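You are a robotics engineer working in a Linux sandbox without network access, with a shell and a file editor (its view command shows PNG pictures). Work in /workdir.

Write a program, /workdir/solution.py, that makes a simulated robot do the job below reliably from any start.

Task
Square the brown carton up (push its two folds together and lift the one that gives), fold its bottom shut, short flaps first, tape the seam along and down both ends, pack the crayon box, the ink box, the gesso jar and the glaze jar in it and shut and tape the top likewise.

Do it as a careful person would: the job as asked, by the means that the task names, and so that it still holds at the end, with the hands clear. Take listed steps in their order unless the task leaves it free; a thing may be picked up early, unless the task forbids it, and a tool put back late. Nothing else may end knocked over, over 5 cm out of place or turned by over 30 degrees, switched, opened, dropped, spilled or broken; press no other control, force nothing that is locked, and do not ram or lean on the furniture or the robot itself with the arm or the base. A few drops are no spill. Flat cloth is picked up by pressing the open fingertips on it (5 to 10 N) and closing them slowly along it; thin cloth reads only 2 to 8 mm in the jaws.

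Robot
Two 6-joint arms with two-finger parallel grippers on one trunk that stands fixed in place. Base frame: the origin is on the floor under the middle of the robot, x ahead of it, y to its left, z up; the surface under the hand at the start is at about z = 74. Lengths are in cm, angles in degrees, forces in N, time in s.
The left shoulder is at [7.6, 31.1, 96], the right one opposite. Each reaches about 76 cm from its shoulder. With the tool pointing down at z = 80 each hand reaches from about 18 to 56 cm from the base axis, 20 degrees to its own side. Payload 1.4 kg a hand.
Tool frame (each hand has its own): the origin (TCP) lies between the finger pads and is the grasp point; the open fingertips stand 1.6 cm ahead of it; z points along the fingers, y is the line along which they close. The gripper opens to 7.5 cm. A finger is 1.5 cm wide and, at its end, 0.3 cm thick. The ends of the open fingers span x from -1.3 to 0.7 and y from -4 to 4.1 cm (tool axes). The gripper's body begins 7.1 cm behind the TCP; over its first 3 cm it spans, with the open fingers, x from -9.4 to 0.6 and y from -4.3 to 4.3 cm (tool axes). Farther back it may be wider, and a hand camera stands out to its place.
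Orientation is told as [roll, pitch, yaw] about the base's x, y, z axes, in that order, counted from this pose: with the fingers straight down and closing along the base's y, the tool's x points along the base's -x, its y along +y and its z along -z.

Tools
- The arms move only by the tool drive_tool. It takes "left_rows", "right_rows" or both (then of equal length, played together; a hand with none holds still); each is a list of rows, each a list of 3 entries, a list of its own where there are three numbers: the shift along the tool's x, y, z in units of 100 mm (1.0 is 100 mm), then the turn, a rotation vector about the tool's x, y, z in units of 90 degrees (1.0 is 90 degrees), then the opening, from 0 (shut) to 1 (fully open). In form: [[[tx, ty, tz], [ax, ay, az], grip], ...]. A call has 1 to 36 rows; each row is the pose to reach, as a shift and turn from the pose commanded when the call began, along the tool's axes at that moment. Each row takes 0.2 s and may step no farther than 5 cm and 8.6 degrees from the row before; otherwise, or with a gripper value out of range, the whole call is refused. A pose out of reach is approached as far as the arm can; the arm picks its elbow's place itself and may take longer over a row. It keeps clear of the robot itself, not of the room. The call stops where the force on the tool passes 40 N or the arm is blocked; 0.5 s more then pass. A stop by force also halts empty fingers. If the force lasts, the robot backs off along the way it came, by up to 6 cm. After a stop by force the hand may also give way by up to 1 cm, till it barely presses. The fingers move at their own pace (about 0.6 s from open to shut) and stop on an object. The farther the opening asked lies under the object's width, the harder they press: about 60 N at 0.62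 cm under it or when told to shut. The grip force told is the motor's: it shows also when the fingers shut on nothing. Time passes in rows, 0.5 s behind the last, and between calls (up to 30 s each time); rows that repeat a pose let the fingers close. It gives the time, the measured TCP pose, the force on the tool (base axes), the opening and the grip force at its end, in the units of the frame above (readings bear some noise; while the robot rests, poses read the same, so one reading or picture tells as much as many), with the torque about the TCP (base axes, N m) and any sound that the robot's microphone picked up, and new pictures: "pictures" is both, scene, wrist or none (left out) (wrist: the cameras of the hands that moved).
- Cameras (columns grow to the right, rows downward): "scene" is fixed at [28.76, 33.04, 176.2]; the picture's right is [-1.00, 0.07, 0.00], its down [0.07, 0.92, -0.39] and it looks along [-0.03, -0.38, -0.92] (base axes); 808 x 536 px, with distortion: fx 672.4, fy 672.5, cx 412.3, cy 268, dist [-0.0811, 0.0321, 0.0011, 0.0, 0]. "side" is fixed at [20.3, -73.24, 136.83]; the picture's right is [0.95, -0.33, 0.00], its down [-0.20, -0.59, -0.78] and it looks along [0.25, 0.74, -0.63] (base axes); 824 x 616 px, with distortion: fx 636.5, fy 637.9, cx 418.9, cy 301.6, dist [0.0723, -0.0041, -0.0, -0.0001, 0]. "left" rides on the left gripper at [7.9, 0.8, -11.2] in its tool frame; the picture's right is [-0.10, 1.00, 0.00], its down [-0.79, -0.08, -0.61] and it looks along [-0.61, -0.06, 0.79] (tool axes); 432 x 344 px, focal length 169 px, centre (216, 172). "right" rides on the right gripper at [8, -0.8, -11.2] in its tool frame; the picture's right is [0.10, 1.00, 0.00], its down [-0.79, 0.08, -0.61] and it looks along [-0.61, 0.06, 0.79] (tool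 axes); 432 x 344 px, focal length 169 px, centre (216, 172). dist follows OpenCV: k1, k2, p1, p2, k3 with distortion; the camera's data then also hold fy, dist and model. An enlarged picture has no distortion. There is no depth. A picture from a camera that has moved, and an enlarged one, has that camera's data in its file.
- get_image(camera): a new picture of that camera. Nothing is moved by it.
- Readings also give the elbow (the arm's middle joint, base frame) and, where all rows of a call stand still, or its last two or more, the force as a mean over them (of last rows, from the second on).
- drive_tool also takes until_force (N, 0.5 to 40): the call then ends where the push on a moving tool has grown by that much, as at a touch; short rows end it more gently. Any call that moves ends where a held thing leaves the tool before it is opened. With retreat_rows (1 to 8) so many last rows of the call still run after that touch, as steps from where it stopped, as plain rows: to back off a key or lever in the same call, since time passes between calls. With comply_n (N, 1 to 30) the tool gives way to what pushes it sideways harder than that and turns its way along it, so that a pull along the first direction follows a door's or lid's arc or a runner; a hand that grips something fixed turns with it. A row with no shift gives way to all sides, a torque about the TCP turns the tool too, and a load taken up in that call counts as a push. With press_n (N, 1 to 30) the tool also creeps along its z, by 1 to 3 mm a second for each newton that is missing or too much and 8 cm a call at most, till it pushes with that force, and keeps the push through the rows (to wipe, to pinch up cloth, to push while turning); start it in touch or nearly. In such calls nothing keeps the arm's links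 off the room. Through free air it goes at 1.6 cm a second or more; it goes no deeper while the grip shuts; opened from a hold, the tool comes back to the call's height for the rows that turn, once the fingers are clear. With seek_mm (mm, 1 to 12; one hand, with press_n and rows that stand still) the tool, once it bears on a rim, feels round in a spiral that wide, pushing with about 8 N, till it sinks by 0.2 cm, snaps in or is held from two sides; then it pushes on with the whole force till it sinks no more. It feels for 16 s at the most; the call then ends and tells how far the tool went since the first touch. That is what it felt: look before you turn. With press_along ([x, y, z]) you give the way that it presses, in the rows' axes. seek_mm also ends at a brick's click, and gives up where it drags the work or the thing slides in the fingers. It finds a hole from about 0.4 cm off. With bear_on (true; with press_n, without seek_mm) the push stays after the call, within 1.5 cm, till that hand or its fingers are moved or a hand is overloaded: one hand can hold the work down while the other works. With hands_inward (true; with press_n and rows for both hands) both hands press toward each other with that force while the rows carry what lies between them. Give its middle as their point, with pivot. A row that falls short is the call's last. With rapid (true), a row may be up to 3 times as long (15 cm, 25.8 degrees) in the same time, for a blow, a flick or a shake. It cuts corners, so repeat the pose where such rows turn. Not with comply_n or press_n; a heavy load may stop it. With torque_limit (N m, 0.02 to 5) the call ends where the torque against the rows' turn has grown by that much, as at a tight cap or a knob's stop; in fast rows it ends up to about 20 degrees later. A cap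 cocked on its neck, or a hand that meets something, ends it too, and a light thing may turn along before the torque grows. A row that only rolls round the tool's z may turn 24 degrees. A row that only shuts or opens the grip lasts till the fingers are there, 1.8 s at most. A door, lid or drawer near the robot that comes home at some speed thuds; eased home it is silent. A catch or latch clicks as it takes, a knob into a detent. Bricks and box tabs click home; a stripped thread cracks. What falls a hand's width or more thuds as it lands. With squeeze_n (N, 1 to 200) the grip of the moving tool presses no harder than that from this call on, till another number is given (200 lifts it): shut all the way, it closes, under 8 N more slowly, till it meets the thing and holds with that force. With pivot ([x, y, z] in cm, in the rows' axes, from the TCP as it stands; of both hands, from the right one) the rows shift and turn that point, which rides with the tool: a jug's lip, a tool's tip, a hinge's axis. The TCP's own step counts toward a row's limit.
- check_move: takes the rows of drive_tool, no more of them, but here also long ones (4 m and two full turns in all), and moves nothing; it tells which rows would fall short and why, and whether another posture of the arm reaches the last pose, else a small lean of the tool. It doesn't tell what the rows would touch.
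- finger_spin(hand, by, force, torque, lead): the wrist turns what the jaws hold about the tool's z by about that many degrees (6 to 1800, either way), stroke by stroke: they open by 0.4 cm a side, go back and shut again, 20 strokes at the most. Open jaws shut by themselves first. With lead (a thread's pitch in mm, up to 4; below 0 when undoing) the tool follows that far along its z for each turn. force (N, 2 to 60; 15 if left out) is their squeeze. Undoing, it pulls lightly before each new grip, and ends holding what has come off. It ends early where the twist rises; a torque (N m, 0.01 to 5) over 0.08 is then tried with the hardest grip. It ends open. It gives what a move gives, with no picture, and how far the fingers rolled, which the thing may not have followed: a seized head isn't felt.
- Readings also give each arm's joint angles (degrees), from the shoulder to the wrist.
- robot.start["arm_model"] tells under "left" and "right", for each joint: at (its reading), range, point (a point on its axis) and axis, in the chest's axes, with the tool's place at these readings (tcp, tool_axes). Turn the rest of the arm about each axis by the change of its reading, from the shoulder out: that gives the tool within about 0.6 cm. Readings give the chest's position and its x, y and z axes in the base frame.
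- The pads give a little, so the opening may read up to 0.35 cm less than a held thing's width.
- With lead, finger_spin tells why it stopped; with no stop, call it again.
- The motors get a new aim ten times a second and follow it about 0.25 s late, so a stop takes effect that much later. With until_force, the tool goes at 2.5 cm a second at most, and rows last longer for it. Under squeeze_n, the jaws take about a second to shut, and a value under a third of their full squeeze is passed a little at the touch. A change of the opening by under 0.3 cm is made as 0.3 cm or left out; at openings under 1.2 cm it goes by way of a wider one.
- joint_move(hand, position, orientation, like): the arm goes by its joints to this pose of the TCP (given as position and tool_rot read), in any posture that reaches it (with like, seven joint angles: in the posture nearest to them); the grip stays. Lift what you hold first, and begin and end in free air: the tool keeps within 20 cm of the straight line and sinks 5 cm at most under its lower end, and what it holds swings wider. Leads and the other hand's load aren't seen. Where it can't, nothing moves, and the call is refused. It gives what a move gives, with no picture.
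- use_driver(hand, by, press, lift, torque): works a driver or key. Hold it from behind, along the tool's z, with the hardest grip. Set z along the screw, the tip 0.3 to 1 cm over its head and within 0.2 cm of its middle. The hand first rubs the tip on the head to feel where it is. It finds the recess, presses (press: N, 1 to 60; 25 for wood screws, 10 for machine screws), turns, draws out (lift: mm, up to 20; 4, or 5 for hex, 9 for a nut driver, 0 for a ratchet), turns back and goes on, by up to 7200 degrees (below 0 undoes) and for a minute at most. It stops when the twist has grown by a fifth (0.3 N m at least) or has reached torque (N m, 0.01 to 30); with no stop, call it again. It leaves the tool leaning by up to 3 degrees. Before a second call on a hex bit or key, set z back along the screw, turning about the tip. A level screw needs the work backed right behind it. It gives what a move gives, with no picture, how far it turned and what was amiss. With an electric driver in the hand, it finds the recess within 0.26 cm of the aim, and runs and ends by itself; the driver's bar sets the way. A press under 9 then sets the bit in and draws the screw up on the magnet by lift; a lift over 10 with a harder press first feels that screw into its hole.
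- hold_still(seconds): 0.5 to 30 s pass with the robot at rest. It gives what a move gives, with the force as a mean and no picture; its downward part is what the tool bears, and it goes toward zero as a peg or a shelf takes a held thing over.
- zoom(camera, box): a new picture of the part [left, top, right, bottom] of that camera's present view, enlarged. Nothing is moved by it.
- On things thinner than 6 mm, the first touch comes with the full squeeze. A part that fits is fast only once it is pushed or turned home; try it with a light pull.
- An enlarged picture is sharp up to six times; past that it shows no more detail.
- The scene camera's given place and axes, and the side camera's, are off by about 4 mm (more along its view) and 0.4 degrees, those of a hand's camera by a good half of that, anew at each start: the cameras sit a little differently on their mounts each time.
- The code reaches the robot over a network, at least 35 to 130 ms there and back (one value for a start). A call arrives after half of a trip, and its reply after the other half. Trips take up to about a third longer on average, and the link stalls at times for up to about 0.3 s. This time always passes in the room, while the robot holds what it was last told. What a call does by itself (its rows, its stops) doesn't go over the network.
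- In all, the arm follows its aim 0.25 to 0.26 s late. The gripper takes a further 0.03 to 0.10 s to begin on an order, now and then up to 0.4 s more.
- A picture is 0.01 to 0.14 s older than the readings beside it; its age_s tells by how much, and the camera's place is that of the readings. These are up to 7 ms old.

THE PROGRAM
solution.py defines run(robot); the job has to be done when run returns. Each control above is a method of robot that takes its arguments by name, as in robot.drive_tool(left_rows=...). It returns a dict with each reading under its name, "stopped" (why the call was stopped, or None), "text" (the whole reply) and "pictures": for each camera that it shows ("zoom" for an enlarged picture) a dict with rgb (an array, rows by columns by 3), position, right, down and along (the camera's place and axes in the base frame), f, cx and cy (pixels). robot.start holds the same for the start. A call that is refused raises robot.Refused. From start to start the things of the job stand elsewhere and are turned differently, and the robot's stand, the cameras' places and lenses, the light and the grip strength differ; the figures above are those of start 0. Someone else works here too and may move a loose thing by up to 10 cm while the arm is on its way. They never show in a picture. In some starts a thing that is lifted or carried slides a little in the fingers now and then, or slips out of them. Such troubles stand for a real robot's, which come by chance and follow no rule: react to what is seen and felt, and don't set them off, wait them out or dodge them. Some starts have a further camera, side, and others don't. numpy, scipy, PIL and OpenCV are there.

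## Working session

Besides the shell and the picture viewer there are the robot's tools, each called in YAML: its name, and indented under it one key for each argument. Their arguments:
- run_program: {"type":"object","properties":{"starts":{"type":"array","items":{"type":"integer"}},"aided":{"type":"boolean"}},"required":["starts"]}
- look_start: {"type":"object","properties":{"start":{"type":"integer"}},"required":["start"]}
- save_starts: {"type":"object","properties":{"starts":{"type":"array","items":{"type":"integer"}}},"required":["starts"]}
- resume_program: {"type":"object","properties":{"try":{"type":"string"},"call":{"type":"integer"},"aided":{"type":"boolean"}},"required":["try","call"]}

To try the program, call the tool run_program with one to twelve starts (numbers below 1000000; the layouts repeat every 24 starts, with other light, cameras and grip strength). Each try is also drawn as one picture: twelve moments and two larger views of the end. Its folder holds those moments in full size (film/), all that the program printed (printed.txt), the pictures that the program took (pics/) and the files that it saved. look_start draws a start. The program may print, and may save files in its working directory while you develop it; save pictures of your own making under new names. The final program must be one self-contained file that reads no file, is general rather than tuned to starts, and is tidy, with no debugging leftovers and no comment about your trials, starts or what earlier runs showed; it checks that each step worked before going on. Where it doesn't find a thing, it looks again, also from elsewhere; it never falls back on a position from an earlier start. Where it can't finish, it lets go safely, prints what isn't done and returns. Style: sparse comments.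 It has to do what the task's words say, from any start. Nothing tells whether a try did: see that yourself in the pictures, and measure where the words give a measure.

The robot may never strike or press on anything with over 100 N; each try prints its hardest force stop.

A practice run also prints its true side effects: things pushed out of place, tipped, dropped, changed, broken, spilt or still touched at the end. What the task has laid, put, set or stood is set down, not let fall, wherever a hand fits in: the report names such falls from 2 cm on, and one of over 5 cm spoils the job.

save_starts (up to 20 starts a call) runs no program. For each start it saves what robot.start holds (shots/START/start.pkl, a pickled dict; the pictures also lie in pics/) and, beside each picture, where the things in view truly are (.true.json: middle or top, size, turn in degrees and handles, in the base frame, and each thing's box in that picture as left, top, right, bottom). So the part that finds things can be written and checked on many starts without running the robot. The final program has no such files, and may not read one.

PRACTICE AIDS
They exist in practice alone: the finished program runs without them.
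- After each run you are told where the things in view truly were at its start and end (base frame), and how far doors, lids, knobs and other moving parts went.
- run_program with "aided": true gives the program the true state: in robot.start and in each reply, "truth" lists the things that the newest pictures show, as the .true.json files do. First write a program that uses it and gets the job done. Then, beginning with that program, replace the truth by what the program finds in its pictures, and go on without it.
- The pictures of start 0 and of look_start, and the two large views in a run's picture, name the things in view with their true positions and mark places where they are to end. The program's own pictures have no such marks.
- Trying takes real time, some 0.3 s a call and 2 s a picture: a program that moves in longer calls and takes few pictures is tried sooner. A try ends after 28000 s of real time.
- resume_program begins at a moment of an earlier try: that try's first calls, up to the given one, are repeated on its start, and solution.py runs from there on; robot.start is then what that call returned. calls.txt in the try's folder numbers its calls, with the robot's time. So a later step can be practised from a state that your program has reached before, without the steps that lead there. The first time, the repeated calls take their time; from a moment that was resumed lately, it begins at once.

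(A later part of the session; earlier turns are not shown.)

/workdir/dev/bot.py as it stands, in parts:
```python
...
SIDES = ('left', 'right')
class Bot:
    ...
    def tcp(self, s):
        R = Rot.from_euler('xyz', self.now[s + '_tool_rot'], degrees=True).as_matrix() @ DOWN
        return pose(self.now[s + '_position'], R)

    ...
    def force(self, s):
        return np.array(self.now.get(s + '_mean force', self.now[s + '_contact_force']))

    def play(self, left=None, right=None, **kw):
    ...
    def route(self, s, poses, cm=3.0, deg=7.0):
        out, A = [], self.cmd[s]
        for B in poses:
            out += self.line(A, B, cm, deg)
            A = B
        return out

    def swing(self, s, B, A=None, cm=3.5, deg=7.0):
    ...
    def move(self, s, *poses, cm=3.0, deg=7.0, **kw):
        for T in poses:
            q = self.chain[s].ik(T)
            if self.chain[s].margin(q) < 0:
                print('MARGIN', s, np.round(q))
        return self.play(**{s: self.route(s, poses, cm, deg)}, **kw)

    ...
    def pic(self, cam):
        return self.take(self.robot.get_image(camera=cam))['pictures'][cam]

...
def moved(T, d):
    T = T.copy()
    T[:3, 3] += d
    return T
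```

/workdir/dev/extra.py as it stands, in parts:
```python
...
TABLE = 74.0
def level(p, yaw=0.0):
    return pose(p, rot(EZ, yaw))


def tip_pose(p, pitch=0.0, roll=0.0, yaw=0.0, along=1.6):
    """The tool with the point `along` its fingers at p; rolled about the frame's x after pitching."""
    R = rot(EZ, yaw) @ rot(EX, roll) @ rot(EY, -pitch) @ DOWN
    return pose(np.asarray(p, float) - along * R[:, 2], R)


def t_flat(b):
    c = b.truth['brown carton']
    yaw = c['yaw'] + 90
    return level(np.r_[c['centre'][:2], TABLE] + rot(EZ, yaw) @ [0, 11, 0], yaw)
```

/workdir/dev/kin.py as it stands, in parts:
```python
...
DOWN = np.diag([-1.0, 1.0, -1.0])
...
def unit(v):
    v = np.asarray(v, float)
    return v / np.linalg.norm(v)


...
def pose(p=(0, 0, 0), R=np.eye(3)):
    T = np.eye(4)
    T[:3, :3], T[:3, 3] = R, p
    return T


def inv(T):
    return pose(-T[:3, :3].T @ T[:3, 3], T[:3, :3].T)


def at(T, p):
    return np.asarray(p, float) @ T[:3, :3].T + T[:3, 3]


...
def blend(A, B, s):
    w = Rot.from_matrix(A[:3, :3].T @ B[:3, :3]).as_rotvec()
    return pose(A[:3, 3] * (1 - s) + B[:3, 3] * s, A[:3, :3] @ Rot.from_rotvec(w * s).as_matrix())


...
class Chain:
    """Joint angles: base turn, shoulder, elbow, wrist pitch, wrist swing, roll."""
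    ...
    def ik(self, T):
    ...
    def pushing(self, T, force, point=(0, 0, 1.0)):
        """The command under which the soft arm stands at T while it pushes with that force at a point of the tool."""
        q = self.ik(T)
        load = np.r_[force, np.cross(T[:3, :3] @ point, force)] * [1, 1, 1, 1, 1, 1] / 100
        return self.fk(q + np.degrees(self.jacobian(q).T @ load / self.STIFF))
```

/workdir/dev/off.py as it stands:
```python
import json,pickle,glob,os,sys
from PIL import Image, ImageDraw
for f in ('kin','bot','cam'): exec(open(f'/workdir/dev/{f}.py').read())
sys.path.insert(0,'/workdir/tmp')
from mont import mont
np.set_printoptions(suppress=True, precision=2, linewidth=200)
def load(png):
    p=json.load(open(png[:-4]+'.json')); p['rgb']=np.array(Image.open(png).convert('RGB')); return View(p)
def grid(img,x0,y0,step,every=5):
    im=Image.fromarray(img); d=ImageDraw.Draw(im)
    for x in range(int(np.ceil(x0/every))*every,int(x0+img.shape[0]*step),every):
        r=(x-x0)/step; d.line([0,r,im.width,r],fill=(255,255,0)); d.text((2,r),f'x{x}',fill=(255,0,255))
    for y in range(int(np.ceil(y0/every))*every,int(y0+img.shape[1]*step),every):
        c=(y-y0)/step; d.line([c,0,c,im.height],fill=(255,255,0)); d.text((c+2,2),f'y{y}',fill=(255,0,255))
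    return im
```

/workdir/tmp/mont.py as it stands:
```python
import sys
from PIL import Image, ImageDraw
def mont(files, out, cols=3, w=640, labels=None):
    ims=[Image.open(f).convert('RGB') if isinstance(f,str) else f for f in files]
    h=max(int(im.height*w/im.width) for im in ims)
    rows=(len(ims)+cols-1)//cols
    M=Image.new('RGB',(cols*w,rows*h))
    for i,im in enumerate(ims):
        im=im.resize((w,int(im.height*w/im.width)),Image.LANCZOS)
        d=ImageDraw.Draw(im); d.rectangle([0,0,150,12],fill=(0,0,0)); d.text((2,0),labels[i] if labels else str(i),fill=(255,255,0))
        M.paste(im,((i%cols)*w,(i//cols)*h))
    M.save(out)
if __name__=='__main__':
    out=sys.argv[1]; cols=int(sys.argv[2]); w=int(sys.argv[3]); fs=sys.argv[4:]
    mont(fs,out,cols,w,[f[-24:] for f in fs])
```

resume_program:
  try: "runs/014_start15"
  call: 7
  aided: true

```text
start 15: the program ran to its end; ended at 203 s after 129 calls; force stops 0; side effects: none; picture: runs/015_start15/film.png
truly, at the start (base frame, cm): brown carton middle [44.0, -3.5, 74.2], turned -90.0 degrees; crayon box middle [43.5, 17.5, 75.2], turned -87.0 degrees; brown carton inside top [39.5, -3.5, 82.3], turned -90.0 degrees; ink box middle [55.8, 24.6, 75.8], turned -10.0 degrees; gesso jar middle [31.4, 11.0, 76.0], turned -83.0 degrees; glaze jar middle [34.5, 22.0, 76.0], turned -90.0 degrees; brown carton left bottom flap middle [35.3, -0.5, 74.8], turned to 0.0 degrees (shut 90.0, open 0.0); brown carton front bottom flap middle [34.9, -3.5, 74.2], turned to 0.0 degrees (shut 90.0, open 0.0); brown carton back bottom flap middle [34.9, -19.5, 75.1], turned to 0.0 degrees (shut 90.0, open 0.0); brown carton left wall middle [44.0, -0.5, 74.8], turned to 2.0 degrees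 (shut 90.0, open 0.0); brown carton back wall middle [44.0, -19.5, 75.1], turned to 178.0 degrees (shut 90.0, open 0.0); brown carton left top flap middle [52.7, -0.5, 74.8], turned to 0.0 degrees (shut 90.0, open 0.0); brown carton front top flap middle [53.1, -3.5, 74.2], turned to 0.0 degrees (shut 90.0, open 0.0); brown carton back top flap middle [53.1, -19.5, 75.1], turned to 0.0 degrees (shut 90.0, open 0.0); leaflet middle [69.1, -11.5, 87.3], turned -90.0 degrees
truly, at the end (base frame, cm): brown carton middle [44.2, -1.7, 74.2], turned -91.0 degrees; crayon box middle [43.5, 17.5, 75.2], turned -87.0 degrees; brown carton inside top [39.8, -1.6, 82.3], turned -91.0 degrees; ink box middle [55.8, 24.6, 75.8], turned -10.0 degrees; gesso jar middle [31.3, 12.0, 76.0], turned -81.0 degrees; glaze jar middle [34.5, 22.0, 76.0], turned -90.0 degrees; brown carton left wall middle [44.3, 1.3, 74.8], turned to 2.0 degrees (shut 90.0, open 0.0); brown carton back wall middle [43.9, -17.7, 75.1], turned to 178.0 degrees (shut 90.0, open 0.0); brown carton right bottom flap middle [35.1, -20.5, 74.5], turned to -0.0 degrees (shut 90.0, open 0.0); red tape gun middle [46.3, -41.0, 76.9], turned 0.0 degrees; brown carton left bottom flap middle [35.6, 1.5, 74.8], turned to 0.0 degrees (shut 90.0, open 0.0); brown carton left top flap middle [53.0, 1.1, 74.8], turned to 0.0 degrees (shut 90.0, open 0.0); brown carton back bottom flap middle [34.8, -17.5, 75.1], turned to 0.0 degrees (shut 90.0, open 0.0); brown carton front bottom flap middle [35.1, -1.5, 74.2], turned to 0.1 degrees (shut 90.0, open 0.0); brown carton back top flap middle [53.0, -17.9, 75.1], turned to 0.0 degrees (shut 90.0, open 0.0); brown carton front top flap middle [53.4, -1.9, 74.2], turned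 to 0.1 degrees (shut 90.0, open 0.0)
truly, parts that move: brown carton left bottom flap turns from 90 (shut) to 0 (open) degrees: 0 at the start, 0 to 0 on the way, 0 at the end; brown carton front bottom flap turns from 90 (shut) to 0 (open) degrees: 0 at the start, 0 to 0.1 on the way, 0.1 at the end; brown carton back bottom flap turns from 90 (shut) to 0 (open) degrees: 0 at the start, 0 to 0 on the way, 0 at the end; brown carton left wall turns from 90 (shut) to 0 (open) degrees: 2 at the start, 2 to 8.5 on the way, 2 at the end; brown carton back wall turns from 90 (shut) to 0 (open) degrees: 178 at the start, 171.5 to 178 on the way, 178 at the end; brown carton left top flap turns from 90 (shut) to 0 (open) degrees: 0 at the start, 0 to 0 on the way, 0 at the end; brown carton front top flap turns from 90 (shut) to 0 (open) degrees: 0 at the start, 0 to 0.2 on the way, 0.1 at the end; brown carton back top flap turns from 90 (shut) to 0 (open) degrees: 0 at the start, 0 to 0 on the way, 0 at the end
rl18 rr0 lift3 hr0.1: 9N:2.1/4 12N:2.1/4 15N:2.1/4 17N:2.1/4 20N:2.1/4 23N:2.1/4 -> 2.0 [44.0, -3.3, 74.2]
rl18 rr10 lift3 hr0.1: 8N:2.0/4 11N:2.0/4 13N:2.0/4 17N:2.0/4 22N:2.0/4 22N:2.0/4 -> 2.0 [44.0, -3.2, 74.2]
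rl18 rr18 lift3 hr0.1: 9N:2.0/4 12N:2.0/4 14N:2.0/4 16N:2.0/4 19N:2.0/4 22N:2.0/4 -> 2.0 [44.0, -3.1, 74.2]
rl18 rr10 lift3 hr0.6: 10N:2.0/4 12N:2.0/4 14N:2.0/4 15N:6.7/2 -> 2.0 [44.0, -3.0, 74.2]
rl10 rr10 lift3 hr0.1: 11N:2.0/4 12N:2.0/4 16N:2.0/4 18N:2.1/4 20N:2.1/4 21N:2.1/4 -> 2.0 [44.2, -2.8, 74.2]
rl5 rr18 lift3 hr0.1: 9N:2.0/4 10N:2.1/4 15N:2.1/4 18N:2.1/4 20N:2.1/4 22N:2.1/4 -> 2.0 [44.3, -2.7, 74.2]
rl25 rr10 lift3 hr0.1: 9N:2.0/4 13N:2.0/4 12N:2.0/4 17N:2.0/4 20N:2.0/4 23N:2.0/4 -> 2.0 [44.2, -2.5, 74.2]
rl18 rr0 lift7 hr0.1: 6N:2.0/10 11N:2.1/10 16N:2.1/10 17N:2.1/10 20N:2.1/10 23N:2.1/10 -> 2.0 [44.2, -2.2, 74.2]
rl18 rr10 lift7 hr0.1: 10N:2.0/10 12N:2.0/10 15N:2.0/10 17N:2.0/10 19N:2.0/10 21N:2.0/10 -> 2.0 [44.3, -2.0, 74.2]
rl18 rr-10 lift3 hr0.1: 10N:2.0/4 13N:2.0/4 16N:2.0/4 16N:2.0/4 20N:2.0/4 21N:2.0/4 -> 2.0 [44.2, -1.7, 74.2]
```

```bash
cd /workdir; cat > dev/e5.py <<'EOF'
def main(b):
    b.pic('scene')
    pl,pr=20,25
    def low(T,h):
        z=min(at(T,[[0.6,0.3,1.6],[0.6,-0.3,1.6],[-0.6,0.3,1.6],[-0.6,-0.3,1.6]])[:,2]); return moved(T,[0,0,TABLE+h-z])
    def go(L,R,n=4,hold=1):
        S=list(np.linspace(0,1,n+1)[1:])+[1]*hold
        return b.play(left=[blend(b.cmd['left'],L,s) for s in S],right=[blend(b.cmd['right'],R,s) for s in S])
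    rl=rr=27
    W=t_flat(b)
    f=dict(left=lambda h:low(W@tip_pose([0,1.5,0],pl,-rl),h),right=lambda h:low(W@tip_pose([0,-39.5,0],pr,rr),h))
    go(f['left'](1),f['right'](1),5)
    dz={}
    for s in SIDES:
        for k in range(2):
            b.play(**{s:b.route(s,[f[s](-1.5)],cm=0.25)},until_force=3); d=b.tcp(s)[:3,3]-f[s](0)[:3,3]; print(s,d,b.force(s))
            dz[s]=d[2]; b.move(s,f[s](dz[s]+0.8))
    for hl,hr,lift in [(0.3,0.9,3),(0.1,0.9,3),(0.5,0.9,3),(0.3,0.5,3),(0.3,0.7,3),(0.3,1.1,3),(0.1,0.7,3),(0.5,0.7,3),(0.5,1.1,3),(0.3,0.9,1)]:
        W=t_flat(b)
        def P(F,lift,out=0):
            a=np.arcsin(lift/38); d=W[:3,:3]@[0,np.cos(a),-np.sin(a)]
            L=low(W@tip_pose([0,0.3+out,0],pl,-rl),dz['left']+hl)
            R=low(W@tip_pose([0,-0.3-38*np.cos(a)-out,0],pr,rr),dz['right']+hr+lift)
            return b.chain['left'].pushing(L,-F*d,(0,0,1.6)),b.chain['right'].pushing(R,F*d,(0,0,1.6))
        go(*P(0,0,0.8)); go(*P(3,0)); 
        s=f'hl{hl} hr{hr} lift{lift} z {b.tcp("left")[2,3]-f["left"](dz["left"])[2,3]:.2f} {b.tcp("right")[2,3]-f["right"](dz["right"])[2,3]:.2f}:'
        go(*P(8,0)); go(*P(8,lift),8)
        for F in (8,12,15,18,21,24):
            r=go(*P(F,lift),2)
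            s+=f" {b.force('left')[1]:.0f}N:{b.truth['left wall']['now']:.1f}/{b.truth['brown carton']['tilt']}"
            if b.truth['left wall']['now']>4 or r['stopped']: break
        go(*P(6,lift)); go(*P(4,0),8); go(*P(0,0,0.8))
        print(s,'->',b.truth['left wall']['now'],b.truth['brown carton']['centre'])
EOF
python3 dev/mk.py dev/e5.py runs/014_start15 7
```

```text
(no output)
```

resume_program:
  try: "runs/014_start15"
  call: 7
  aided: true

```text
start 15: the program ran to its end; ended at 212 s after 135 calls; force stops 0; side effects: kit carton left is still touched; picture: runs/016_start15/film.png
truly, at the start (base frame, cm): brown carton middle [44.0, -3.5, 74.2], turned -90.0 degrees; crayon box middle [43.5, 17.5, 75.2], turned -87.0 degrees; brown carton inside top [39.5, -3.5, 82.3], turned -90.0 degrees; ink box middle [55.8, 24.6, 75.8], turned -10.0 degrees; gesso jar middle [31.4, 11.0, 76.0], turned -83.0 degrees; glaze jar middle [34.5, 22.0, 76.0], turned -90.0 degrees; brown carton left bottom flap middle [35.3, -0.5, 74.8], turned to 0.0 degrees (shut 90.0, open 0.0); brown carton front bottom flap middle [34.9, -3.5, 74.2], turned to 0.0 degrees (shut 90.0, open 0.0); brown carton back bottom flap middle [34.9, -19.5, 75.1], turned to 0.0 degrees (shut 90.0, open 0.0); brown carton left wall middle [44.0, -0.5, 74.8], turned to 2.0 degrees (shut 90.0, open 0.0); brown carton back wall middle [44.0, -19.5, 75.1], turned to 178.0 degrees (shut 90.0, open 0.0); brown carton left top flap middle [52.7, -0.5, 74.8], turned to 0.0 degrees (shut 90.0, open 0.0); brown carton front top flap middle [53.1, -3.5, 74.2], turned to 0.0 degrees (shut 90.0, open 0.0); brown carton back top flap middle [53.1, -19.5, 75.1], turned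 to 0.0 degrees (shut 90.0, open 0.0); leaflet middle [69.1, -11.5, 87.3], turned -90.0 degrees
truly, at the end (base frame, cm): brown carton middle [44.1, 3.9, 74.2], turned -89.0 degrees; crayon box middle [43.4, 21.6, 75.2], turned -87.0 degrees; brown carton inside top [39.6, 3.8, 82.3], turned -89.0 degrees; ink box middle [55.8, 24.6, 75.8], turned -10.0 degrees; gesso jar middle [30.7, 16.7, 76.0], turned -80.0 degrees; glaze jar middle [34.5, 22.0, 76.0], turned -90.0 degrees; brown carton left wall middle [44.0, 6.9, 74.8], turned to 2.0 degrees (shut 90.0, open 0.0); brown carton right wall middle [44.5, -15.1, 74.5], turned to 2.0 degrees (shut 90.0, open 0.0); brown carton left bottom flap middle [35.3, 6.7, 74.8], turned to 0.0 degrees (shut 90.0, open 0.0); brown carton left top flap middle [52.8, 7.1, 74.8], turned to 0.0 degrees (shut 90.0, open 0.0); brown carton right bottom flap middle [35.8, -15.3, 74.5], turned to -0.0 degrees (shut 90.0, open 0.0); brown carton back wall middle [44.5, -12.1, 75.1], turned to 178.0 degrees (shut 90.0, open 0.0); brown carton front bottom flap middle [35.0, 3.7, 74.2], turned to 0.3 degrees (shut 90.0, open 0.0); brown carton front top flap middle [53.2, 4.1, 74.2], turned to 0.0 degrees (shut 90.0, open 0.0); brown carton back bottom flap middle [35.3, -12.3, 75.1], turned to 0.0 degrees (shut 90.0, open 0.0); red tape gun middle [46.3, -41.0, 76.9], turned 0.0 degrees
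truly, parts that move: brown carton left bottom flap turns from 90 (shut) to 0 (open) degrees: 0 at the start, 0 to 0 on the way, 0 at the end; brown carton front bottom flap turns from 90 (shut) to 0 (open) degrees: 0 at the start, 0 to 0.3 on the way, 0.3 at the end; brown carton back bottom flap turns from 90 (shut) to 0 (open) degrees: 0 at the start, 0 to 0 on the way, 0 at the end; brown carton left wall turns from 90 (shut) to 0 (open) degrees: 2 at the start, 2 to 13.2 on the way, 2 at the end; brown carton back wall turns from 90 (shut) to 0 (open) degrees: 178 at the start, 166.8 to 178 on the way, 178 at the end; brown carton left top flap turns from 90 (shut) to 0 (open) degrees: 0 at the start, 0 to 0 on the way, 0 at the end; brown carton front top flap turns from 90 (shut) to 0 (open) degrees: 0 at the start, 0 to 0 on the way, 0 at the end; brown carton back top flap turns from 90 (shut) to 0 (open) degrees: 0 at the start, 0 to 0 on the way, 0 at the end
STOPPED 10 stopped in row 6 (left hand): the force on the tool changed by as much as w []
left [ 0.06 -0.06  0.15] [ 0.7  0.8 -0.4]
STOPPED 12 stopped in row 5 (left hand): the force on the tool changed by as much as w []
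left [ 0.07 -0.08  0.15] [0.5 0.8 0.9]
STOPPED 14 stopped in row 6 (right hand): the force on the tool changed by as much as  []
right [0.19 0.02 0.06] [ 0.7  0.4 -1. ]
STOPPED 16 stopped in row 7 (right hand): the force on the tool changed by as much as  []
right [-0.08  0.08 -0.13] [-0.3 -0.4 -0.4]
hl0.3 hr0.9 lift3 z 0.54 0.97: 0N:2.0/0 -1N:2.0/0 0N:2.0/0 -0N:2.0/0 0N:2.0/0 0N:2.0/0 -> 2.0 [44.1, -2.4, 74.2]
hl0.1 hr0.9 lift3 z 0.30 0.98: 5N:2.0/4 10N:2.0/4 11N:2.0/4 14N:13.2/1 -> 2.0 [44.1, -2.7, 74.2]
hl0.5 hr0.9 lift3 z 0.76 0.97: -0N:2.0/0 0N:2.0/0 0N:2.0/0 0N:2.0/0 0N:2.0/0 0N:2.0/0 -> 2.0 [44.3, -1.7, 74.2]
hl0.3 hr0.5 lift3 z 0.55 0.60: 0N:2.0/0 -1N:2.0/0 -1N:2.0/0 0N:2.0/0 1N:2.0/0 0N:2.0/0 -> 2.0 [44.2, 0.1, 74.2]
hl0.3 hr0.7 lift3 z 0.67 0.81: -0N:2.0/0 0N:2.0/0 -0N:2.0/0 -0N:2.0/0 0N:2.0/0 -0N:2.0/0 -> 2.0 [44.2, 1.4, 74.2]
hl0.3 hr1.1 lift3 z 0.56 1.22: -0N:2.0/0 -1N:2.0/0 0N:2.0/0 0N:2.0/0 -1N:2.0/0 -1N:2.0/0 -> 2.0 [44.2, 1.4, 74.2]
hl0.1 hr0.7 lift3 z 0.33 0.72: 6N:2.0/4 8N:2.0/4 10N:11.5/0 -> 2.0 [44.1, 1.5, 74.2]
hl0.5 hr0.7 lift3 z 0.66 0.76: 0N:2.0/0 1N:2.0/0 -0N:2.0/0 -1N:2.0/0 0N:2.0/0 -0N:2.0/0 -> 2.0 [44.1, 2.9, 74.2]
hl0.5 hr1.1 lift3 z 0.72 1.25: 0N:2.0/0 0N:2.0/0 0N:2.0/0 -0N:2.0/0 1N:2.0/0 -1N:2.0/0 -> 2.0 [44.1, 3.1, 74.2]
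hl0.3 hr0.9 lift1 z 0.50 0.94: 0N:2.0/0 -1N:2.0/0 0N:2.0/0 -0N:2.0/0 0N:2.0/0 0N:2.0/0 -> 2.0 [44.1, 3.9, 74.2]
```

```bash
cd /workdir; cat > dev/e4.py <<'EOF'
def main(b):
    b.pic('scene')
    W0=t_flat(b); W1=level([42,-11.5+9,TABLE])
    pl,pr=20,25
    lead=dict(left=np.array([0.6,-0.3,1.6]),right=np.array([0.6,0.3,1.6]))
    dz=dict(left=0,right=0)
    def hand(s,W,p,lean=28):
        T=W@tip_pose([0,0,0],pl if s=='left' else pr,-lean if s=='left' else lean)
        return moved(T,at(W,p)-at(T,lead[s])+[0,0,dz[s]])
    f=dict(left=lambda h:hand('left',W0,[0,1.0,h+0.28]),right=lambda h:hand('right',W0,[0,-39,h+0.28]))
    b.grip=dict(left=0,right=0)
    b.play(left=b.swing('left',f['left'](10)),right=b.swing('right',f['right'](10)))
    b.play(left=b.route('left',[f['left'](1)]),right=b.route('right',[f['right'](1)]))
    for s in SIDES:
        b.play(**{s:b.route(s,[f[s](-1.5)],cm=0.25)},until_force=3); d=b.tcp(s)[:3,3]-f[s](0)[:3,3]; print(s,d,b.force(s))
        for F in (3,6,3):
            b.play(**{s:[b.chain[s].pushing(f[s](d[2]),[0,0,-F],(0,0,1.6))]*3}); e=b.tcp(s)[:3,3]-f[s](0)[:3,3]; print(' ',F,e,b.force(s))
        dz[s]=e[2]
    def poses(deg,W,gain=1.0,cap=14,out=0,sink=0):
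        a=np.radians(deg)
        C=np.array([0,-22-(16-sink)*np.cos(a),0.35+(16-sink)*np.sin(a)]); A=np.array([0,0,0.35])
        d=unit(A-C); tau=min(12+deg,70); F=gain*min(cap,tau/(22*16*np.sin(a)/np.linalg.norm(A-C)))
        rl=np.interp(deg,[70,105],[28,42])
        L=hand('left',W,[0,out+np.interp(deg,[10,90],[0,0.3]),0.6*np.sin(np.radians(rl))+0.02],rl)
        R=hand('right',W,C+[0,-out,0])
        d=W[:3,:3]@d; e=W[:3,1]
        fl=-e*F*(d@e)
        if deg>100:
            s=np.interp(deg,[100,125],[0,1]); d=unit(d*(1-s)+s*np.array([0,0.3,-1])); t=W[:3,:3]@[0,np.sin(a),np.cos(a)]
            F=gain*tau/16/(d@t)
        return b.chain['left'].pushing(L,fl,lead['left']),b.chain['right'].pushing(R,F*d,lead['right'])
    def rep(tag):
        t=b.truth; print(len(b.log)-1,tag,'|',t['left wall']['now'],t['brown carton']['centre'],t['brown carton']['tilt'],t['brown carton']['yaw'],b.force('left'),b.force('right'),at(b.tcp('left'),lead['left']),at(b.tcp('right'),lead['right']))
    def run(P,tag,**kw):
        P=P+P[-1:]*1; b.play(left=[p[0] for p in P],right=[p[1] for p in P],**kw); rep(tag)
    def to(P,n):
        return [(blend(b.cmd['left'],P[0],s),blend(b.cmd['right'],P[1],s)) for s in np.linspace(0,1,n+1)[1:]]
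    run(to(poses(2,W0,cap=0,out=0.7),2),'0N');run(to(poses(2,W0,cap=4),5),'4N'); run(to(poses(2,W0,cap=10),5),'10N')
    run([poses(a,W0,cap=10+a) for a in np.linspace(2,10,8)],10)
    if b.truth['left wall']['now']<5: b.pic('side'); return
    sk=lambda a:np.interp(a,[20,60],[0,0.4])
    run([poses(a,W0,sink=sk(a)) for a in np.linspace(10,45,14)],45)
    run([poses(45,blend(W0,W1,s),sink=sk(45)) for s in np.linspace(0,1,12)],'shift')
    run([poses(a,W1,sink=sk(a)) for a in np.linspace(45,75,12)],75)
    run([poses(a,W1,sink=sk(a)) for a in np.linspace(75,105,12)],105,pictures='scene')
    b.move('left',moved(b.cmd['left'],[-2,5,3]),moved(b.cmd['left'],[-10,18,14])); rep('away')
    a0=105
    for a1 in (120,135,150,135,120,105,90,75):
        P=[poses(a,W1,gain=1 if a1>a0 else np.interp(a,[90,150],[0,0.8]),sink=0.4)[1] for a in np.linspace(a0,a1,8)]; b.play(right=P+P[-1:],pictures='scene' if a1==150 else 'none'); rep(a1); a0=a1
    b.move('right',moved(b.cmd['right'],[-2,-5,6])); rep('free'); b.pic('scene'); b.pic('side')
EOF
python3 dev/mk.py dev/e4.py
```

```text
(no output)
```

run_program:
  starts: [15]
  aided: true

```text
start 15: the program ran to its end; ended at 22 s after 16 calls; force stops 0; side effects: none; picture: runs/017_start15/film.png
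truly, at the start (base frame, cm): brown carton middle [44.0, -3.5, 74.2], turned -90.0 degrees; crayon box middle [43.5, 17.5, 75.2], turned -87.0 degrees; brown carton inside top [39.5, -3.5, 82.3], turned -90.0 degrees; ink box middle [55.8, 24.6, 75.8], turned -10.0 degrees; gesso jar middle [31.4, 11.0, 76.0], turned -83.0 degrees; glaze jar middle [34.5, 22.0, 76.0], turned -90.0 degrees; brown carton left bottom flap middle [35.3, -0.5, 74.8], turned to 0.0 degrees (shut 90.0, open 0.0); brown carton front bottom flap middle [34.9, -3.5, 74.2], turned to 0.0 degrees (shut 90.0, open 0.0); brown carton back bottom flap middle [34.9, -19.5, 75.1], turned to 0.0 degrees (shut 90.0, open 0.0); brown carton left wall middle [44.0, -0.5, 74.8], turned to 2.0 degrees (shut 90.0, open 0.0); brown carton back wall middle [44.0, -19.5, 75.1], turned to 178.0 degrees (shut 90.0, open 0.0); brown carton left top flap middle [52.7, -0.5, 74.8], turned to 0.0 degrees (shut 90.0, open 0.0); brown carton front top flap middle [53.1, -3.5, 74.2], turned to 0.0 degrees (shut 90.0, open 0.0); brown carton back top flap middle [53.1, -19.5, 75.1], turned to 0.0 degrees (shut 90.0, open 0.0); leaflet middle [69.1, -11.5, 87.3], turned -90.0 degrees
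truly, at the end (base frame, cm): brown carton middle [44.0, -3.2, 74.2], turned -90.0 degrees; crayon box middle [43.5, 17.5, 75.2], turned -87.0 degrees; brown carton inside top [39.5, -3.2, 82.3], turned -90.0 degrees; ink box middle [55.8, 24.6, 75.8], turned -10.0 degrees; gesso jar middle [31.4, 11.0, 76.0], turned -83.0 degrees; glaze jar middle [34.5, 22.0, 76.0], turned -90.0 degrees; brown carton left wall middle [44.0, -0.2, 74.8], turned to 2.0 degrees (shut 90.0, open 0.0); brown carton right wall middle [44.0, -22.2, 74.5], turned to 2.0 degrees (shut 90.0, open 0.0); brown carton back wall middle [44.0, -19.2, 75.1], turned to 178.0 degrees (shut 90.0, open 0.0); brown carton left top flap middle [52.7, -0.2, 74.8], turned to 0.0 degrees (shut 90.0, open 0.0); brown carton right bottom flap middle [35.3, -22.2, 74.5], turned to -0.0 degrees (shut 90.0, open 0.0); brown carton left bottom flap middle [35.2, -0.2, 74.8], turned to 0.0 degrees (shut 90.0, open 0.0); brown carton back bottom flap middle [34.9, -19.2, 75.1], turned to 0.0 degrees (shut 90.0, open 0.0); brown carton front top flap middle [53.1, -3.2, 74.2], turned to 0.0 degrees (shut 90.0, open 0.0); brown carton front bottom flap middle [34.9, -3.2, 74.2], turned to 0.0 degrees (shut 90.0, open 0.0); red tape gun middle [46.3, -41.0, 76.9], turned 0.0 degrees
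truly, parts that move: brown carton left bottom flap turns from 90 (shut) to 0 (open) degrees: 0 at the start, 0 to 0 on the way, 0 at the end; brown carton front bottom flap turns from 90 (shut) to 0 (open) degrees: 0 at the start, 0 to 0 on the way, 0 at the end; brown carton back bottom flap turns from 90 (shut) to 0 (open) degrees: 0 at the start, 0 to 0 on the way, 0 at the end; brown carton left wall turns from 90 (shut) to 0 (open) degrees: 2 at the start, 2 to 2 on the way, 2 at the end; brown carton back wall turns from 90 (shut) to 0 (open) degrees: 178 at the start, 178 to 178 on the way, 178 at the end; brown carton left top flap turns from 90 (shut) to 0 (open) degrees: 0 at the start, 0 to 0 on the way, 0 at the end; brown carton front top flap turns from 90 (shut) to 0 (open) degrees: 0 at the start, 0 to 0 on the way, 0 at the end; brown carton back top flap turns from 90 (shut) to 0 (open) degrees: 0 at the start, 0 to 0 on the way, 0 at the end
STOPPED 4 stopped in row 6 (left hand): the force on the tool changed by as much as w []
left [ 0.   -0.02  0.14] [ 0.5  0.9 -0.4]
  3 [-0.05 -0.03  0.09] [0.55 0.4  3.99]
  6 [-0.01  0.13  0.04] [ 0.53 -0.69  3.57]
  3 [-0.01  0.05  0.1 ] [-0.32  0.03  2.24]
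STOPPED 8 stopped in row 5 (right hand): the force on the tool changed by as much as  []
right [0.13 0.09 0.48] [ 1.   0.2 -0.4]
  3 [-0.15 -0.13  0.35] [0.48 0.36 0.86]
  6 [-0.43 -0.31  0.15] [-0.35  1.07  2.99]
  3 [-0.45 -0.22  0.18] [-0.98  0.27  0.41]
12 0N | 2.0 [44.0, -3.5, 74.2] 0 -90.0 [-0.8  0.2 -0.8] [ 0.3 -0.3 -0.6] [44.38  7.85 74.8 ] [ 43.85 -31.4   74.94]
13 4N | 2.0 [44.0, -3.2, 74.2] 0 -90.0 [0.1 0.7 0.5] [-1.1  0.4  0.7] [44.48  6.18 75.37] [ 43.73 -29.73  75.47]
14 10N | 2.0 [44.0, -3.2, 74.2] 0 -90.0 [-0.2  0.6 -0.5] [ 0.3 -0.4 -0.7] [44.49  4.63 76.36] [ 43.01 -28.04  76.16]
15 10 | 2.0 [44.0, -3.2, 74.2] 0 -90.0 [-1.5 -0.4 -0.1] [ 0.8 -0.4 -0.6] [44.51  3.76 77.16] [ 42.44 -26.73  78.69]
```

```bash
cd /workdir; head -14 $(ls -d runs/* | tail -1)/printed.txt | cut -c1-200
```

```text
STOPPED 4 stopped in row 6 (left hand): the force on the tool changed by as much as w []
left [ 0.   -0.02  0.14] [ 0.5  0.9 -0.4]
  3 [-0.05 -0.03  0.09] [0.55 0.4  3.99]
  6 [-0.01  0.13  0.04] [ 0.53 -0.69  3.57]
  3 [-0.01  0.05  0.1 ] [-0.32  0.03  2.24]
STOPPED 8 stopped in row 5 (right hand): the force on the tool changed by as much as  []
right [0.13 0.09 0.48] [ 1.   0.2 -0.4]
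  3 [-0.15 -0.13  0.35] [0.48 0.36 0.86]
  6 [-0.43 -0.31  0.15] [-0.35  1.07  2.99]
  3 [-0.45 -0.22  0.18] [-0.98  0.27  0.41]
12 0N | 2.0 [44.0, -3.5, 74.2] 0 -90.0 [-0.8  0.2 -0.8] [ 0.3 -0.3 -0.6] [44.38  7.85 74.8 ] [ 43.85 -31.4   74.94]
13 4N | 2.0 [44.0, -3.2, 74.2] 0 -90.0 [0.1 0.7 0.5] [-1.1  0.4  0.7] [44.48  6.18 75.37] [ 43.73 -29.73  75.47]
14 10N | 2.0 [44.0, -3.2, 74.2] 0 -90.0 [-0.2  0.6 -0.5] [ 0.3 -0.4 -0.7] [44.49  4.63 76.36] [ 43.01 -28.04  76.16]
15 10 | 2.0 [44.0, -3.2, 74.2] 0 -90.0 [-1.5 -0.4 -0.1] [ 0.8 -0.4 -0.6] [44.51  3.76 77.16] [ 42.44 -26.73  78.69]
```

```bash
cd /workdir; cat > tmp/lg.py <<'EOF'
exec(open('dev/off.py').read())
L=pickle.load(open(sys.argv[1]+'/log.pkl','rb'))
a,z=int(sys.argv[2]),int(sys.argv[3])
b0=L[0].get('base',0)
for i in range(a,z+1):
    e=L[i-b0]
    if 'left_position' not in e: continue
    s0=f'{i} '
    for s in sys.argv[4:]:
        c=Chain(s); T=pose(e[s+'_position'],Rot.from_euler('xyz',e[s+'_tool_rot'],degrees=True).as_matrix()@DOWN)
        s0+=f"{s[0]} cmd {e['cmd'][s][:3,3]} d {T[:3,3]-e['cmd'][s][:3,3]} dq {np.round(c.ik(T)-c.ik(e['cmd'][s]),1)} F {e[s+'_contact_force']} "
    print(s0)
EOF
python3 tmp/lg.py runs/017_start15 2 15 left;  python3 tmp/lg.py runs/017_start15 2 15 right; python3 -c "
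import pickle;L=pickle.load(open('/workdir/runs/017_start15/log.pkl','rb'));print(L[4]['text']);print(L[5]['text'])"
```

```text
2 l cmd [44.02  9.57 85.65] d [0.   0.14 0.09] dq [-0.2 -0.2  0.1  0.1 -0.  -0.2] F [-0.4, 0.0, 0.2] 
3 l cmd [44.02  9.57 76.65] d [0.06 0.05 0.18] dq [-0.1 -0.3  0.   0.1  0.1 -0.1] F [-0.2, 0.1, 0.3] 
4 l cmd [44.02  9.55 75.79] d [0. 0. 0.] dq [0. 0. 0. 0. 0. 0.] F [0.5, 0.9, -0.4] 
5 l cmd [43.6   9.97 75.35] d [ 0.37 -0.43  0.39] dq [ 0.1 -0.2  0.1 -1.4 -0.7  0.4] F [0.4, 1.4, 3.9] 
6 l cmd [43.17 10.38 74.93] d [ 0.84 -0.68  0.76] dq [ 0.1 -0.4 -0.3 -1.8 -1.   0.8] F [-0.8, -0.1, 3.0] 
7 l cmd [43.6   9.97 75.35] d [ 0.41 -0.35  0.4 ] dq [ 0.1 -0.2 -0.3 -0.6 -0.4  0.4] F [-1.2, 0.4, 1.8] 
8 l cmd [43.6   9.97 75.35] d [ 0.48 -0.42  0.49] dq [ 0.1 -0.3 -0.3 -0.9 -0.4  0.5] F [-1.1, 0.1, 0.1] 
9 l cmd [43.6   9.97 75.35] d [ 0.48 -0.42  0.48] dq [ 0.1 -0.2 -0.3 -0.8 -0.5  0.4] F [0.0, -0.2, 0.3] 
10 l cmd [43.6   9.97 75.35] d [ 0.47 -0.42  0.48] dq [ 0.1 -0.3 -0.3 -0.8 -0.5  0.4] F [0.1, -0.6, 1.1] 
11 l cmd [43.6   9.97 75.35] d [ 0.47 -0.42  0.48] dq [ 0.1 -0.3 -0.3 -0.8 -0.5  0.4] F [-0.1, 0.1, 0.3] 
12 l cmd [44.02  9.27 75.77] d [ 0.36 -0.34  0.39] dq [ 0.3 -0.3 -0.3 -0.5  0.1  0.4] F [-0.8, 0.2, -0.8] 
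13 l cmd [44.1   7.59 76.34] d [ 0.38 -0.26  0.33] dq [ 0.1 -0.2 -0.1 -0.9 -0.1  0.3] F [0.1, 0.7, 0.5] 
14 l cmd [44.15  6.18 77.26] d [ 0.36 -0.32  0.32] dq [ 0.2 -0.1 -0.3 -0.6  0.2  0.4] F [-0.2, 0.6, -0.5] 
15 l cmd [44.15  5.37 77.85] d [ 0.39 -0.32  0.47] dq [ 0.1 -0.3 -0.1 -1.1 -0.2  0.6] F [-1.5, -0.4, -0.1] 
2 r cmd [ 43.87 -32.56  85.64] d [ 0.   -0.13  0.04] dq [-0.2  0.1 -0.2  0.3 -0.1 -0.3] F [0.3, -0.7, 0.4] 
3 r cmd [ 43.87 -32.56  76.64] d [ 0.13 -0.01  0.13] dq [ 0.  -0.1 -0.2  0.1 -0.   0. ] F [0.5, -0.8, 0.5] 
4 r cmd [ 43.87 -32.56  76.64] d [ 0.12 -0.04  0.13] dq [-0.  -0.1 -0.3  0.3 -0.  -0.1] F [-0.4, 0.3, 0.9] 
5 r cmd [ 43.87 -32.56  76.64] d [ 0.12 -0.04  0.13] dq [-0.  -0.1 -0.3  0.3 -0.  -0.1] F [-0.6, 0.7, 0.1] 
6 r cmd [ 43.87 -32.56  76.64] d [ 0.12 -0.03  0.13] dq [ 0.  -0.1 -0.3  0.3 -0.  -0. ] F [1.0, -0.2, 0.4] 
7 r cmd [ 43.87 -32.56  76.64] d [ 0.13 -0.04  0.13] dq [ 0.  -0.  -0.3  0.3 -0.  -0. ] F [-0.7, -0.6, 0.7] 
8 r cmd [ 44.   -32.47  76.12] d [0. 0. 0.] dq [0. 0. 0. 0. 0. 0.] F [1.0, 0.2, -0.4] 
9 r cmd [ 43.55 -32.79  75.79] d [0.17 0.1  0.2 ] dq [-0.1 -0.1 -0.1 -0.1 -0.8  0.1] F [0.9, 0.0, 0.7] 
10 r cmd [ 43.22 -33.01  75.47] d [0.22 0.14 0.32] dq [-0.1 -0.3 -0.1 -0.2 -1.1 -0.2] F [-0.7, 0.2, 2.5] 
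11 r cmd [ 43.55 -32.79  75.79] d [-0.13  0.01  0.03] dq [-0.  -0.2  0.3  0.   0.  -0.2] F [-0.5, 1.0, -0.4] 
12 r cmd [ 43.87 -32.25  76.45] d [-0.14 -0.2  -0.14] dq [-0.1  0.1 -0.   0.3  0.5 -0.4] F [0.3, -0.3, -0.6] 
13 r cmd [ 43.46 -30.53  76.77] d [ 0.16 -0.32  0.02] dq [-0.1 -0.1 -0.2 -0.   0.7 -0.1] F [-1.1, 0.4, 0.7] 
14 r cmd [ 42.84 -29.06  77.34] d [ 0.1  -0.2   0.05] dq [ 0.  -0.3 -0.1  0.2  0.8 -0.1] F [0.3, -0.4, -0.7] 
15 r cmd [ 42.42 -28.05  79.86] d [-0.01  0.03 -0.01] dq [ 0.1 -0.1  0.1 -0.   0.4  0.4] F [0.8, -0.4, -0.6] 
time: 6.7
left_position: [44.02, 9.55, 75.79]
left_tool_rot: [-30.0, -17.6, 9.7]
left_contact_force: [0.5, 0.9, -0.4]
left_torque: [0.0, 0.01, -0.06]
left_grip_width: 0.0
left_grasp_force: 40.2
left_joint angles: [18.6, 38.8, 0.0, 114.7, -3.1, 71.5, 28.4]
left_elbow: [23.6, 24.09, 116.61]
right_position: [43.99, -32.6, 76.77]
right_tool_rot: [30.4, -22.0, -12.3]
right_contact_force: [-0.4, 0.3, 0.9]
right_torque: [-0.02, 0.0, 0.01]
right_grip_width: 0.0
right_grasp_force: 41.8
right_joint angles: [-16.8, 35.3, 0.0, 116.9, 8.3, 58.0, -4.9]
right_elbow: [22.51, -35.0, 117.51]
left joints allow a turn about the tool's z of: [150.0, -90.0]
chest position: [-0.01, 0.01, 96.0]
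chest axes: [[1.0, 0.0, 0.0], [0.0, 1.0, 0.0], [0.0, 0.0, 1.0]]
stopped in row 6 (left hand): the force on the tool changed by as much as was asked; the commanded pose now lies on the row's line, as far along as the tool got
time: 7.9
left_position: [43.97, 9.54, 75.74]
left_tool_rot: [-29.5, -17.7, 9.7]
left_contact_force: [0.4, 1.4, 3.9]
left_mean force: [0.55, 0.4, 3.99]
left_torque: [0.0, -0.01, -0.01]
left_grip_width: 0.0
left_grasp_force: 40.7
left_joint angles: [18.9, 38.8, 0.0, 114.7, -2.9, 72.2, 28.6]
left_elbow: [23.51, 24.0, 116.6]
right_position: [43.99, -32.6, 76.77]
right_tool_rot: [30.4, -22.0, -12.3]
right_contact_force: [-0.6, 0.7, 0.1]
right_mean force: [-0.11, 0.15, -0.24]
right_torque: [-0.02, -0.04, 0.03]
right_grip_width: 0.0
right_grasp_force: 41.8
right_joint angles: [-16.8, 35.3, 0.0, 116.9, 8.3, 58.0, -4.9]
right_elbow: [22.51, -35.0, 117.51]
left joints allow a turn about the tool's z of: [150.0, -90.0]
chest position: [-0.02, 0.01, 96.0]
chest axes: [[1.0, 0.0, 0.0001], [0.0, 1.0, 0.0], [-0.0001, 0.0, 1.0]]
```

```bash
cd /workdir; python3 - <<'EOF'
s=open('dev/e4.py').read()
a=s.index("    for s in SIDES:\n        b.play(**{s:b.route"); z=s.index("    def poses")
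s=s[:a]+'''    b.play(**{s:b.route(s,[f[s](0.2),b.chain[s].pushing(f[s](-0.3),[0,0,-4],lead[s])],cm=0.4) for s in SIDES})
    for s in SIDES:
        dz[s]=at(b.tcp(s),lead[s])[2]-TABLE-0.28; print(s,dz[s],b.force(s))
    h=dict(left=0.28,right=0.92); y=dict(left=0,right=-38); sg=dict(left=1,right=-1)
    P=lambda s,out:hand(s,W0,[0,y[s]+sg[s]*out,h[s]])
    b.play(**{s:[P(s,1.0)]*2 for s in SIDES})
    print([at(b.tcp(s),lead[s])-[0,0,dz[s]] for s in SIDES])
    b.play(**{s:b.route(s,[P(s,-0.8)],cm=0.3) for s in SIDES})
    E={s:at(inv(W0)@b.tcp(s),lead[s])-[0,0,dz[s]] for s in SIDES}; print(E,b.force('left'),b.force('right'))
    W0=moved(W0,W0[:3,1]*(E['left'][1]+E['right'][1]+38)/2)
'''+s[z:]
s=s.replace("run(to(poses(2,W0,cap=0,out=0.7),2),'0N');","")
open('dev/e4.py','w').write(s)
EOF
python3 dev/mk.py dev/e4.py
```

```text
(no output)
```

run_program:
  starts: [15]
  aided: true

```text
start 15: the program crashed; ended at 21 s after 12 calls; force stops 1, the hardest at 40 N; side effects: kit carton right is still touched; kit carton back is still touched; kit carton left is still touched; picture: runs/018_start15/film.png
truly, at the start (base frame, cm): brown carton middle [44.0, -3.5, 74.2], turned -90.0 degrees; crayon box middle [43.5, 17.5, 75.2], turned -87.0 degrees; brown carton inside top [39.5, -3.5, 82.3], turned -90.0 degrees; ink box middle [55.8, 24.6, 75.8], turned -10.0 degrees; gesso jar middle [31.4, 11.0, 76.0], turned -83.0 degrees; glaze jar middle [34.5, 22.0, 76.0], turned -90.0 degrees; brown carton left bottom flap middle [35.3, -0.5, 74.8], turned to 0.0 degrees (shut 90.0, open 0.0); brown carton front bottom flap middle [34.9, -3.5, 74.2], turned to 0.0 degrees (shut 90.0, open 0.0); brown carton back bottom flap middle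 [34.9, -19.5, 75.1], turned to 0.0 degrees (shut 90.0, open 0.0); brown carton left wall middle [44.0, -0.5, 74.8], turned to 2.0 degrees (shut 90.0, open 0.0); brown carton back wall middle [44.0, -19.5, 75.1], turned to 178.0 degrees (shut 90.0, open 0.0); brown carton left top flap middle [52.7, -0.5, 74.8], turned to 0.0 degrees (shut 90.0, open 0.0); brown carton front top flap middle [53.1, -3.5, 74.2], turned to 0.0 degrees (shut 90.0, open 0.0); brown carton back top flap middle [53.1, -19.5, 75.1], turned to 0.0 degrees (shut 90.0, open 0.0); leaflet middle [69.1, -11.5, 87.3], turned -90.0 degrees
truly, at the end (base frame, cm): brown carton middle [43.8, -4.0, 74.3], turned -91.0 degrees; crayon box middle [43.5, 17.5, 75.2], turned -87.0 degrees; brown carton inside top [39.4, -3.9, 82.5], turned -91.0 degrees; ink box middle [55.8, 24.6, 75.8], turned -10.0 degrees; gesso jar middle [31.4, 11.1, 76.0], turned -83.0 degrees; glaze jar middle [34.5, 22.0, 76.0], turned -90.0 degrees; brown carton left wall middle [43.9, 1.2, 79.9], turned to 41.8 degrees (shut 90.0, open 0.0); brown carton right wall middle [43.6, -21.0, 79.8], turned to 41.8 degrees (shut 90.0, open 0.0); brown carton left bottom flap middle [35.1, 1.3, 79.9], turned to 0.0 degrees (shut 90.0, open 0.0); brown carton left top flap middle [52.6, 1.1, 79.9], turned to 0.0 degrees (shut 90.0, open 0.0); brown carton back wall middle [43.7, -15.8, 85.4], turned to 138.2 degrees (shut 90.0, open 0.0); brown carton right bottom flap middle [34.9, -20.9, 79.8], turned to -0.0 degrees (shut 90.0, open 0.0); brown carton back bottom flap middle [34.6, -15.7, 85.4], turned to 0.0 degrees (shut 90.0, open 0.0); brown carton front bottom flap middle [34.7, -3.9, 74.3], turned to 0.0 degrees (shut 90.0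, open 0.0); brown carton front top flap middle [52.9, -4.1, 74.3], turned to 0.1 degrees (shut 90.0, open 0.0); brown carton back top flap middle [52.8, -15.9, 85.4], turned to 0.0 degrees (shut 90.0, open 0.0)
truly, parts that move: brown carton left bottom flap turns from 90 (shut) to 0 (open) degrees: 0 at the start, 0 to 0 on the way, 0 at the end; brown carton front bottom flap turns from 90 (shut) to 0 (open) degrees: 0 at the start, 0 to 0 on the way, 0 at the end; brown carton back bottom flap turns from 90 (shut) to 0 (open) degrees: 0 at the start, 0 to 0 on the way, 0 at the end; brown carton left wall turns from 90 (shut) to 0 (open) degrees: 2 at the start, 2 to 43.3 on the way, 41.8 at the end; brown carton back wall turns from 90 (shut) to 0 (open) degrees: 178 at the start, 136.7 to 178 on the way, 138.2 at the end; brown carton left top flap turns from 90 (shut) to 0 (open) degrees: 0 at the start, 0 to 0 on the way, 0 at the end; brown carton front top flap turns from 90 (shut) to 0 (open) degrees: 0 at the start, 0 to 0.1 on the way, 0.1 at the end; brown carton back top flap turns from 90 (shut) to 0 (open) degrees: 0 at the start, 0 to 0 on the way, 0 at the end
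left -0.036699071318195164 [-1.7  2.8  7.9]
right -0.06868537640805417 [-2.7  2.2  7.5]
[array([43.89,  8.41, 74.46]), array([ 44.08, -31.4 ,  74.94])]
{'left': array([-0.17,  0.45,  0.33]), 'right': array([  0.05, -37.29,   0.94])} [-3.2 11.6 16. ] [ 0.6  0.2 -0.8]
7 4N | 2.0 [44.0, -2.8, 74.2] 0 -90.0 [1.9 1.2 0.2] [-0.4 -3.1 -1.8] [44.02  7.63 74.52] [ 43.85 -29.57  75.01]
8 10N | 2.0 [44.1, -2.7, 74.3] 0 -91.0 [-1.2  7.4  0. ] [ 0.  -6.9  0.3] [44.16  7.51 74.64] [ 43.61 -29.3   74.99]
9 10 | 9.7 [44.1, -2.6, 74.2] 0 -91.0 [ 0.1  9.9 -0.7] [-0.3 -9.7 -0.2] [44.23  7.45 74.64] [ 43.51 -28.9   77.08]
10 45 | 43.3 [44.0, -2.6, 74.2] 0 -91.0 [ 1.8  4.3 -0.1] [ 0.  -4.9  2.2] [44.1   7.75 74.56] [ 43.72 -24.8   85.39]
STOPPED 11 stopped in row 5 (left hand): the force on the tool passed its limit at 40  []
11 shift | 41.8 [43.8, -4.0, 74.3] 0 -91.0 [-0.1  1.5  1.7] [-1.  -1.9  0.8] [43.88  6.54 74.45] [ 43.54 -26.53  85.34]
Traceback (most recent call last):
  File "solution.py", line 386, in run
    main(b)
    ~~~~^^^
  File "solution.py", line 365, in main
    run([poses(a,W1,sink=sk(a)) for a in np.linspace(45,75,12)],75)
    ~~~^^^^^^^^^^^^^^^^^^^^^^^^^^^^^^^^^^^^^^^^^^^^^^^^^^^^^^^^^^^^
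  File "solution.py", line 356, in run
    P=P+P[-1:]*1; b.play(left=[p[0] for p in P],right=[p[1] for p in P],**kw); rep(tag)
                  ~~~~~~^^^^^^^^^^^^^^^^^^^^^^^^^^^^^^^^^^^^^^^^^^^^^^^^^^^^^
  File "solution.py", line 168, in play
    r = self.robot.drive_tool(pictures=pics if i + 36 >= n else 'none', **args, **kw)
Refused: row 1 steps farther than a row can; nothing moved
```

```bash
cd /workdir; python3 - <<'EOF'
s=open('dev/e4.py').read()
s=s.replace("h=dict(left=0.28,right=0.92)","h=dict(left=0.42,right=0.92)").replace("np.radians(rl))+0.02]","np.radians(rl))+0.15]")
s=s.replace("run([poses(45,blend(W0,W1,s),sink=sk(45)) for s in np.linspace(0,1,12)],'shift')","run([poses(45,moved(blend(W0,W1,np.clip(s,0,1)),[0,0,0.6*min(1,(s+0.2)*5,(1.2-s)*5)]),sink=sk(45)) for s in np.linspace(-0.2,1.2,15)],'shift')")
open('dev/e4.py','w').write(s)
EOF
python3 dev/mk.py dev/e4.py
```

```text
(no output)
```

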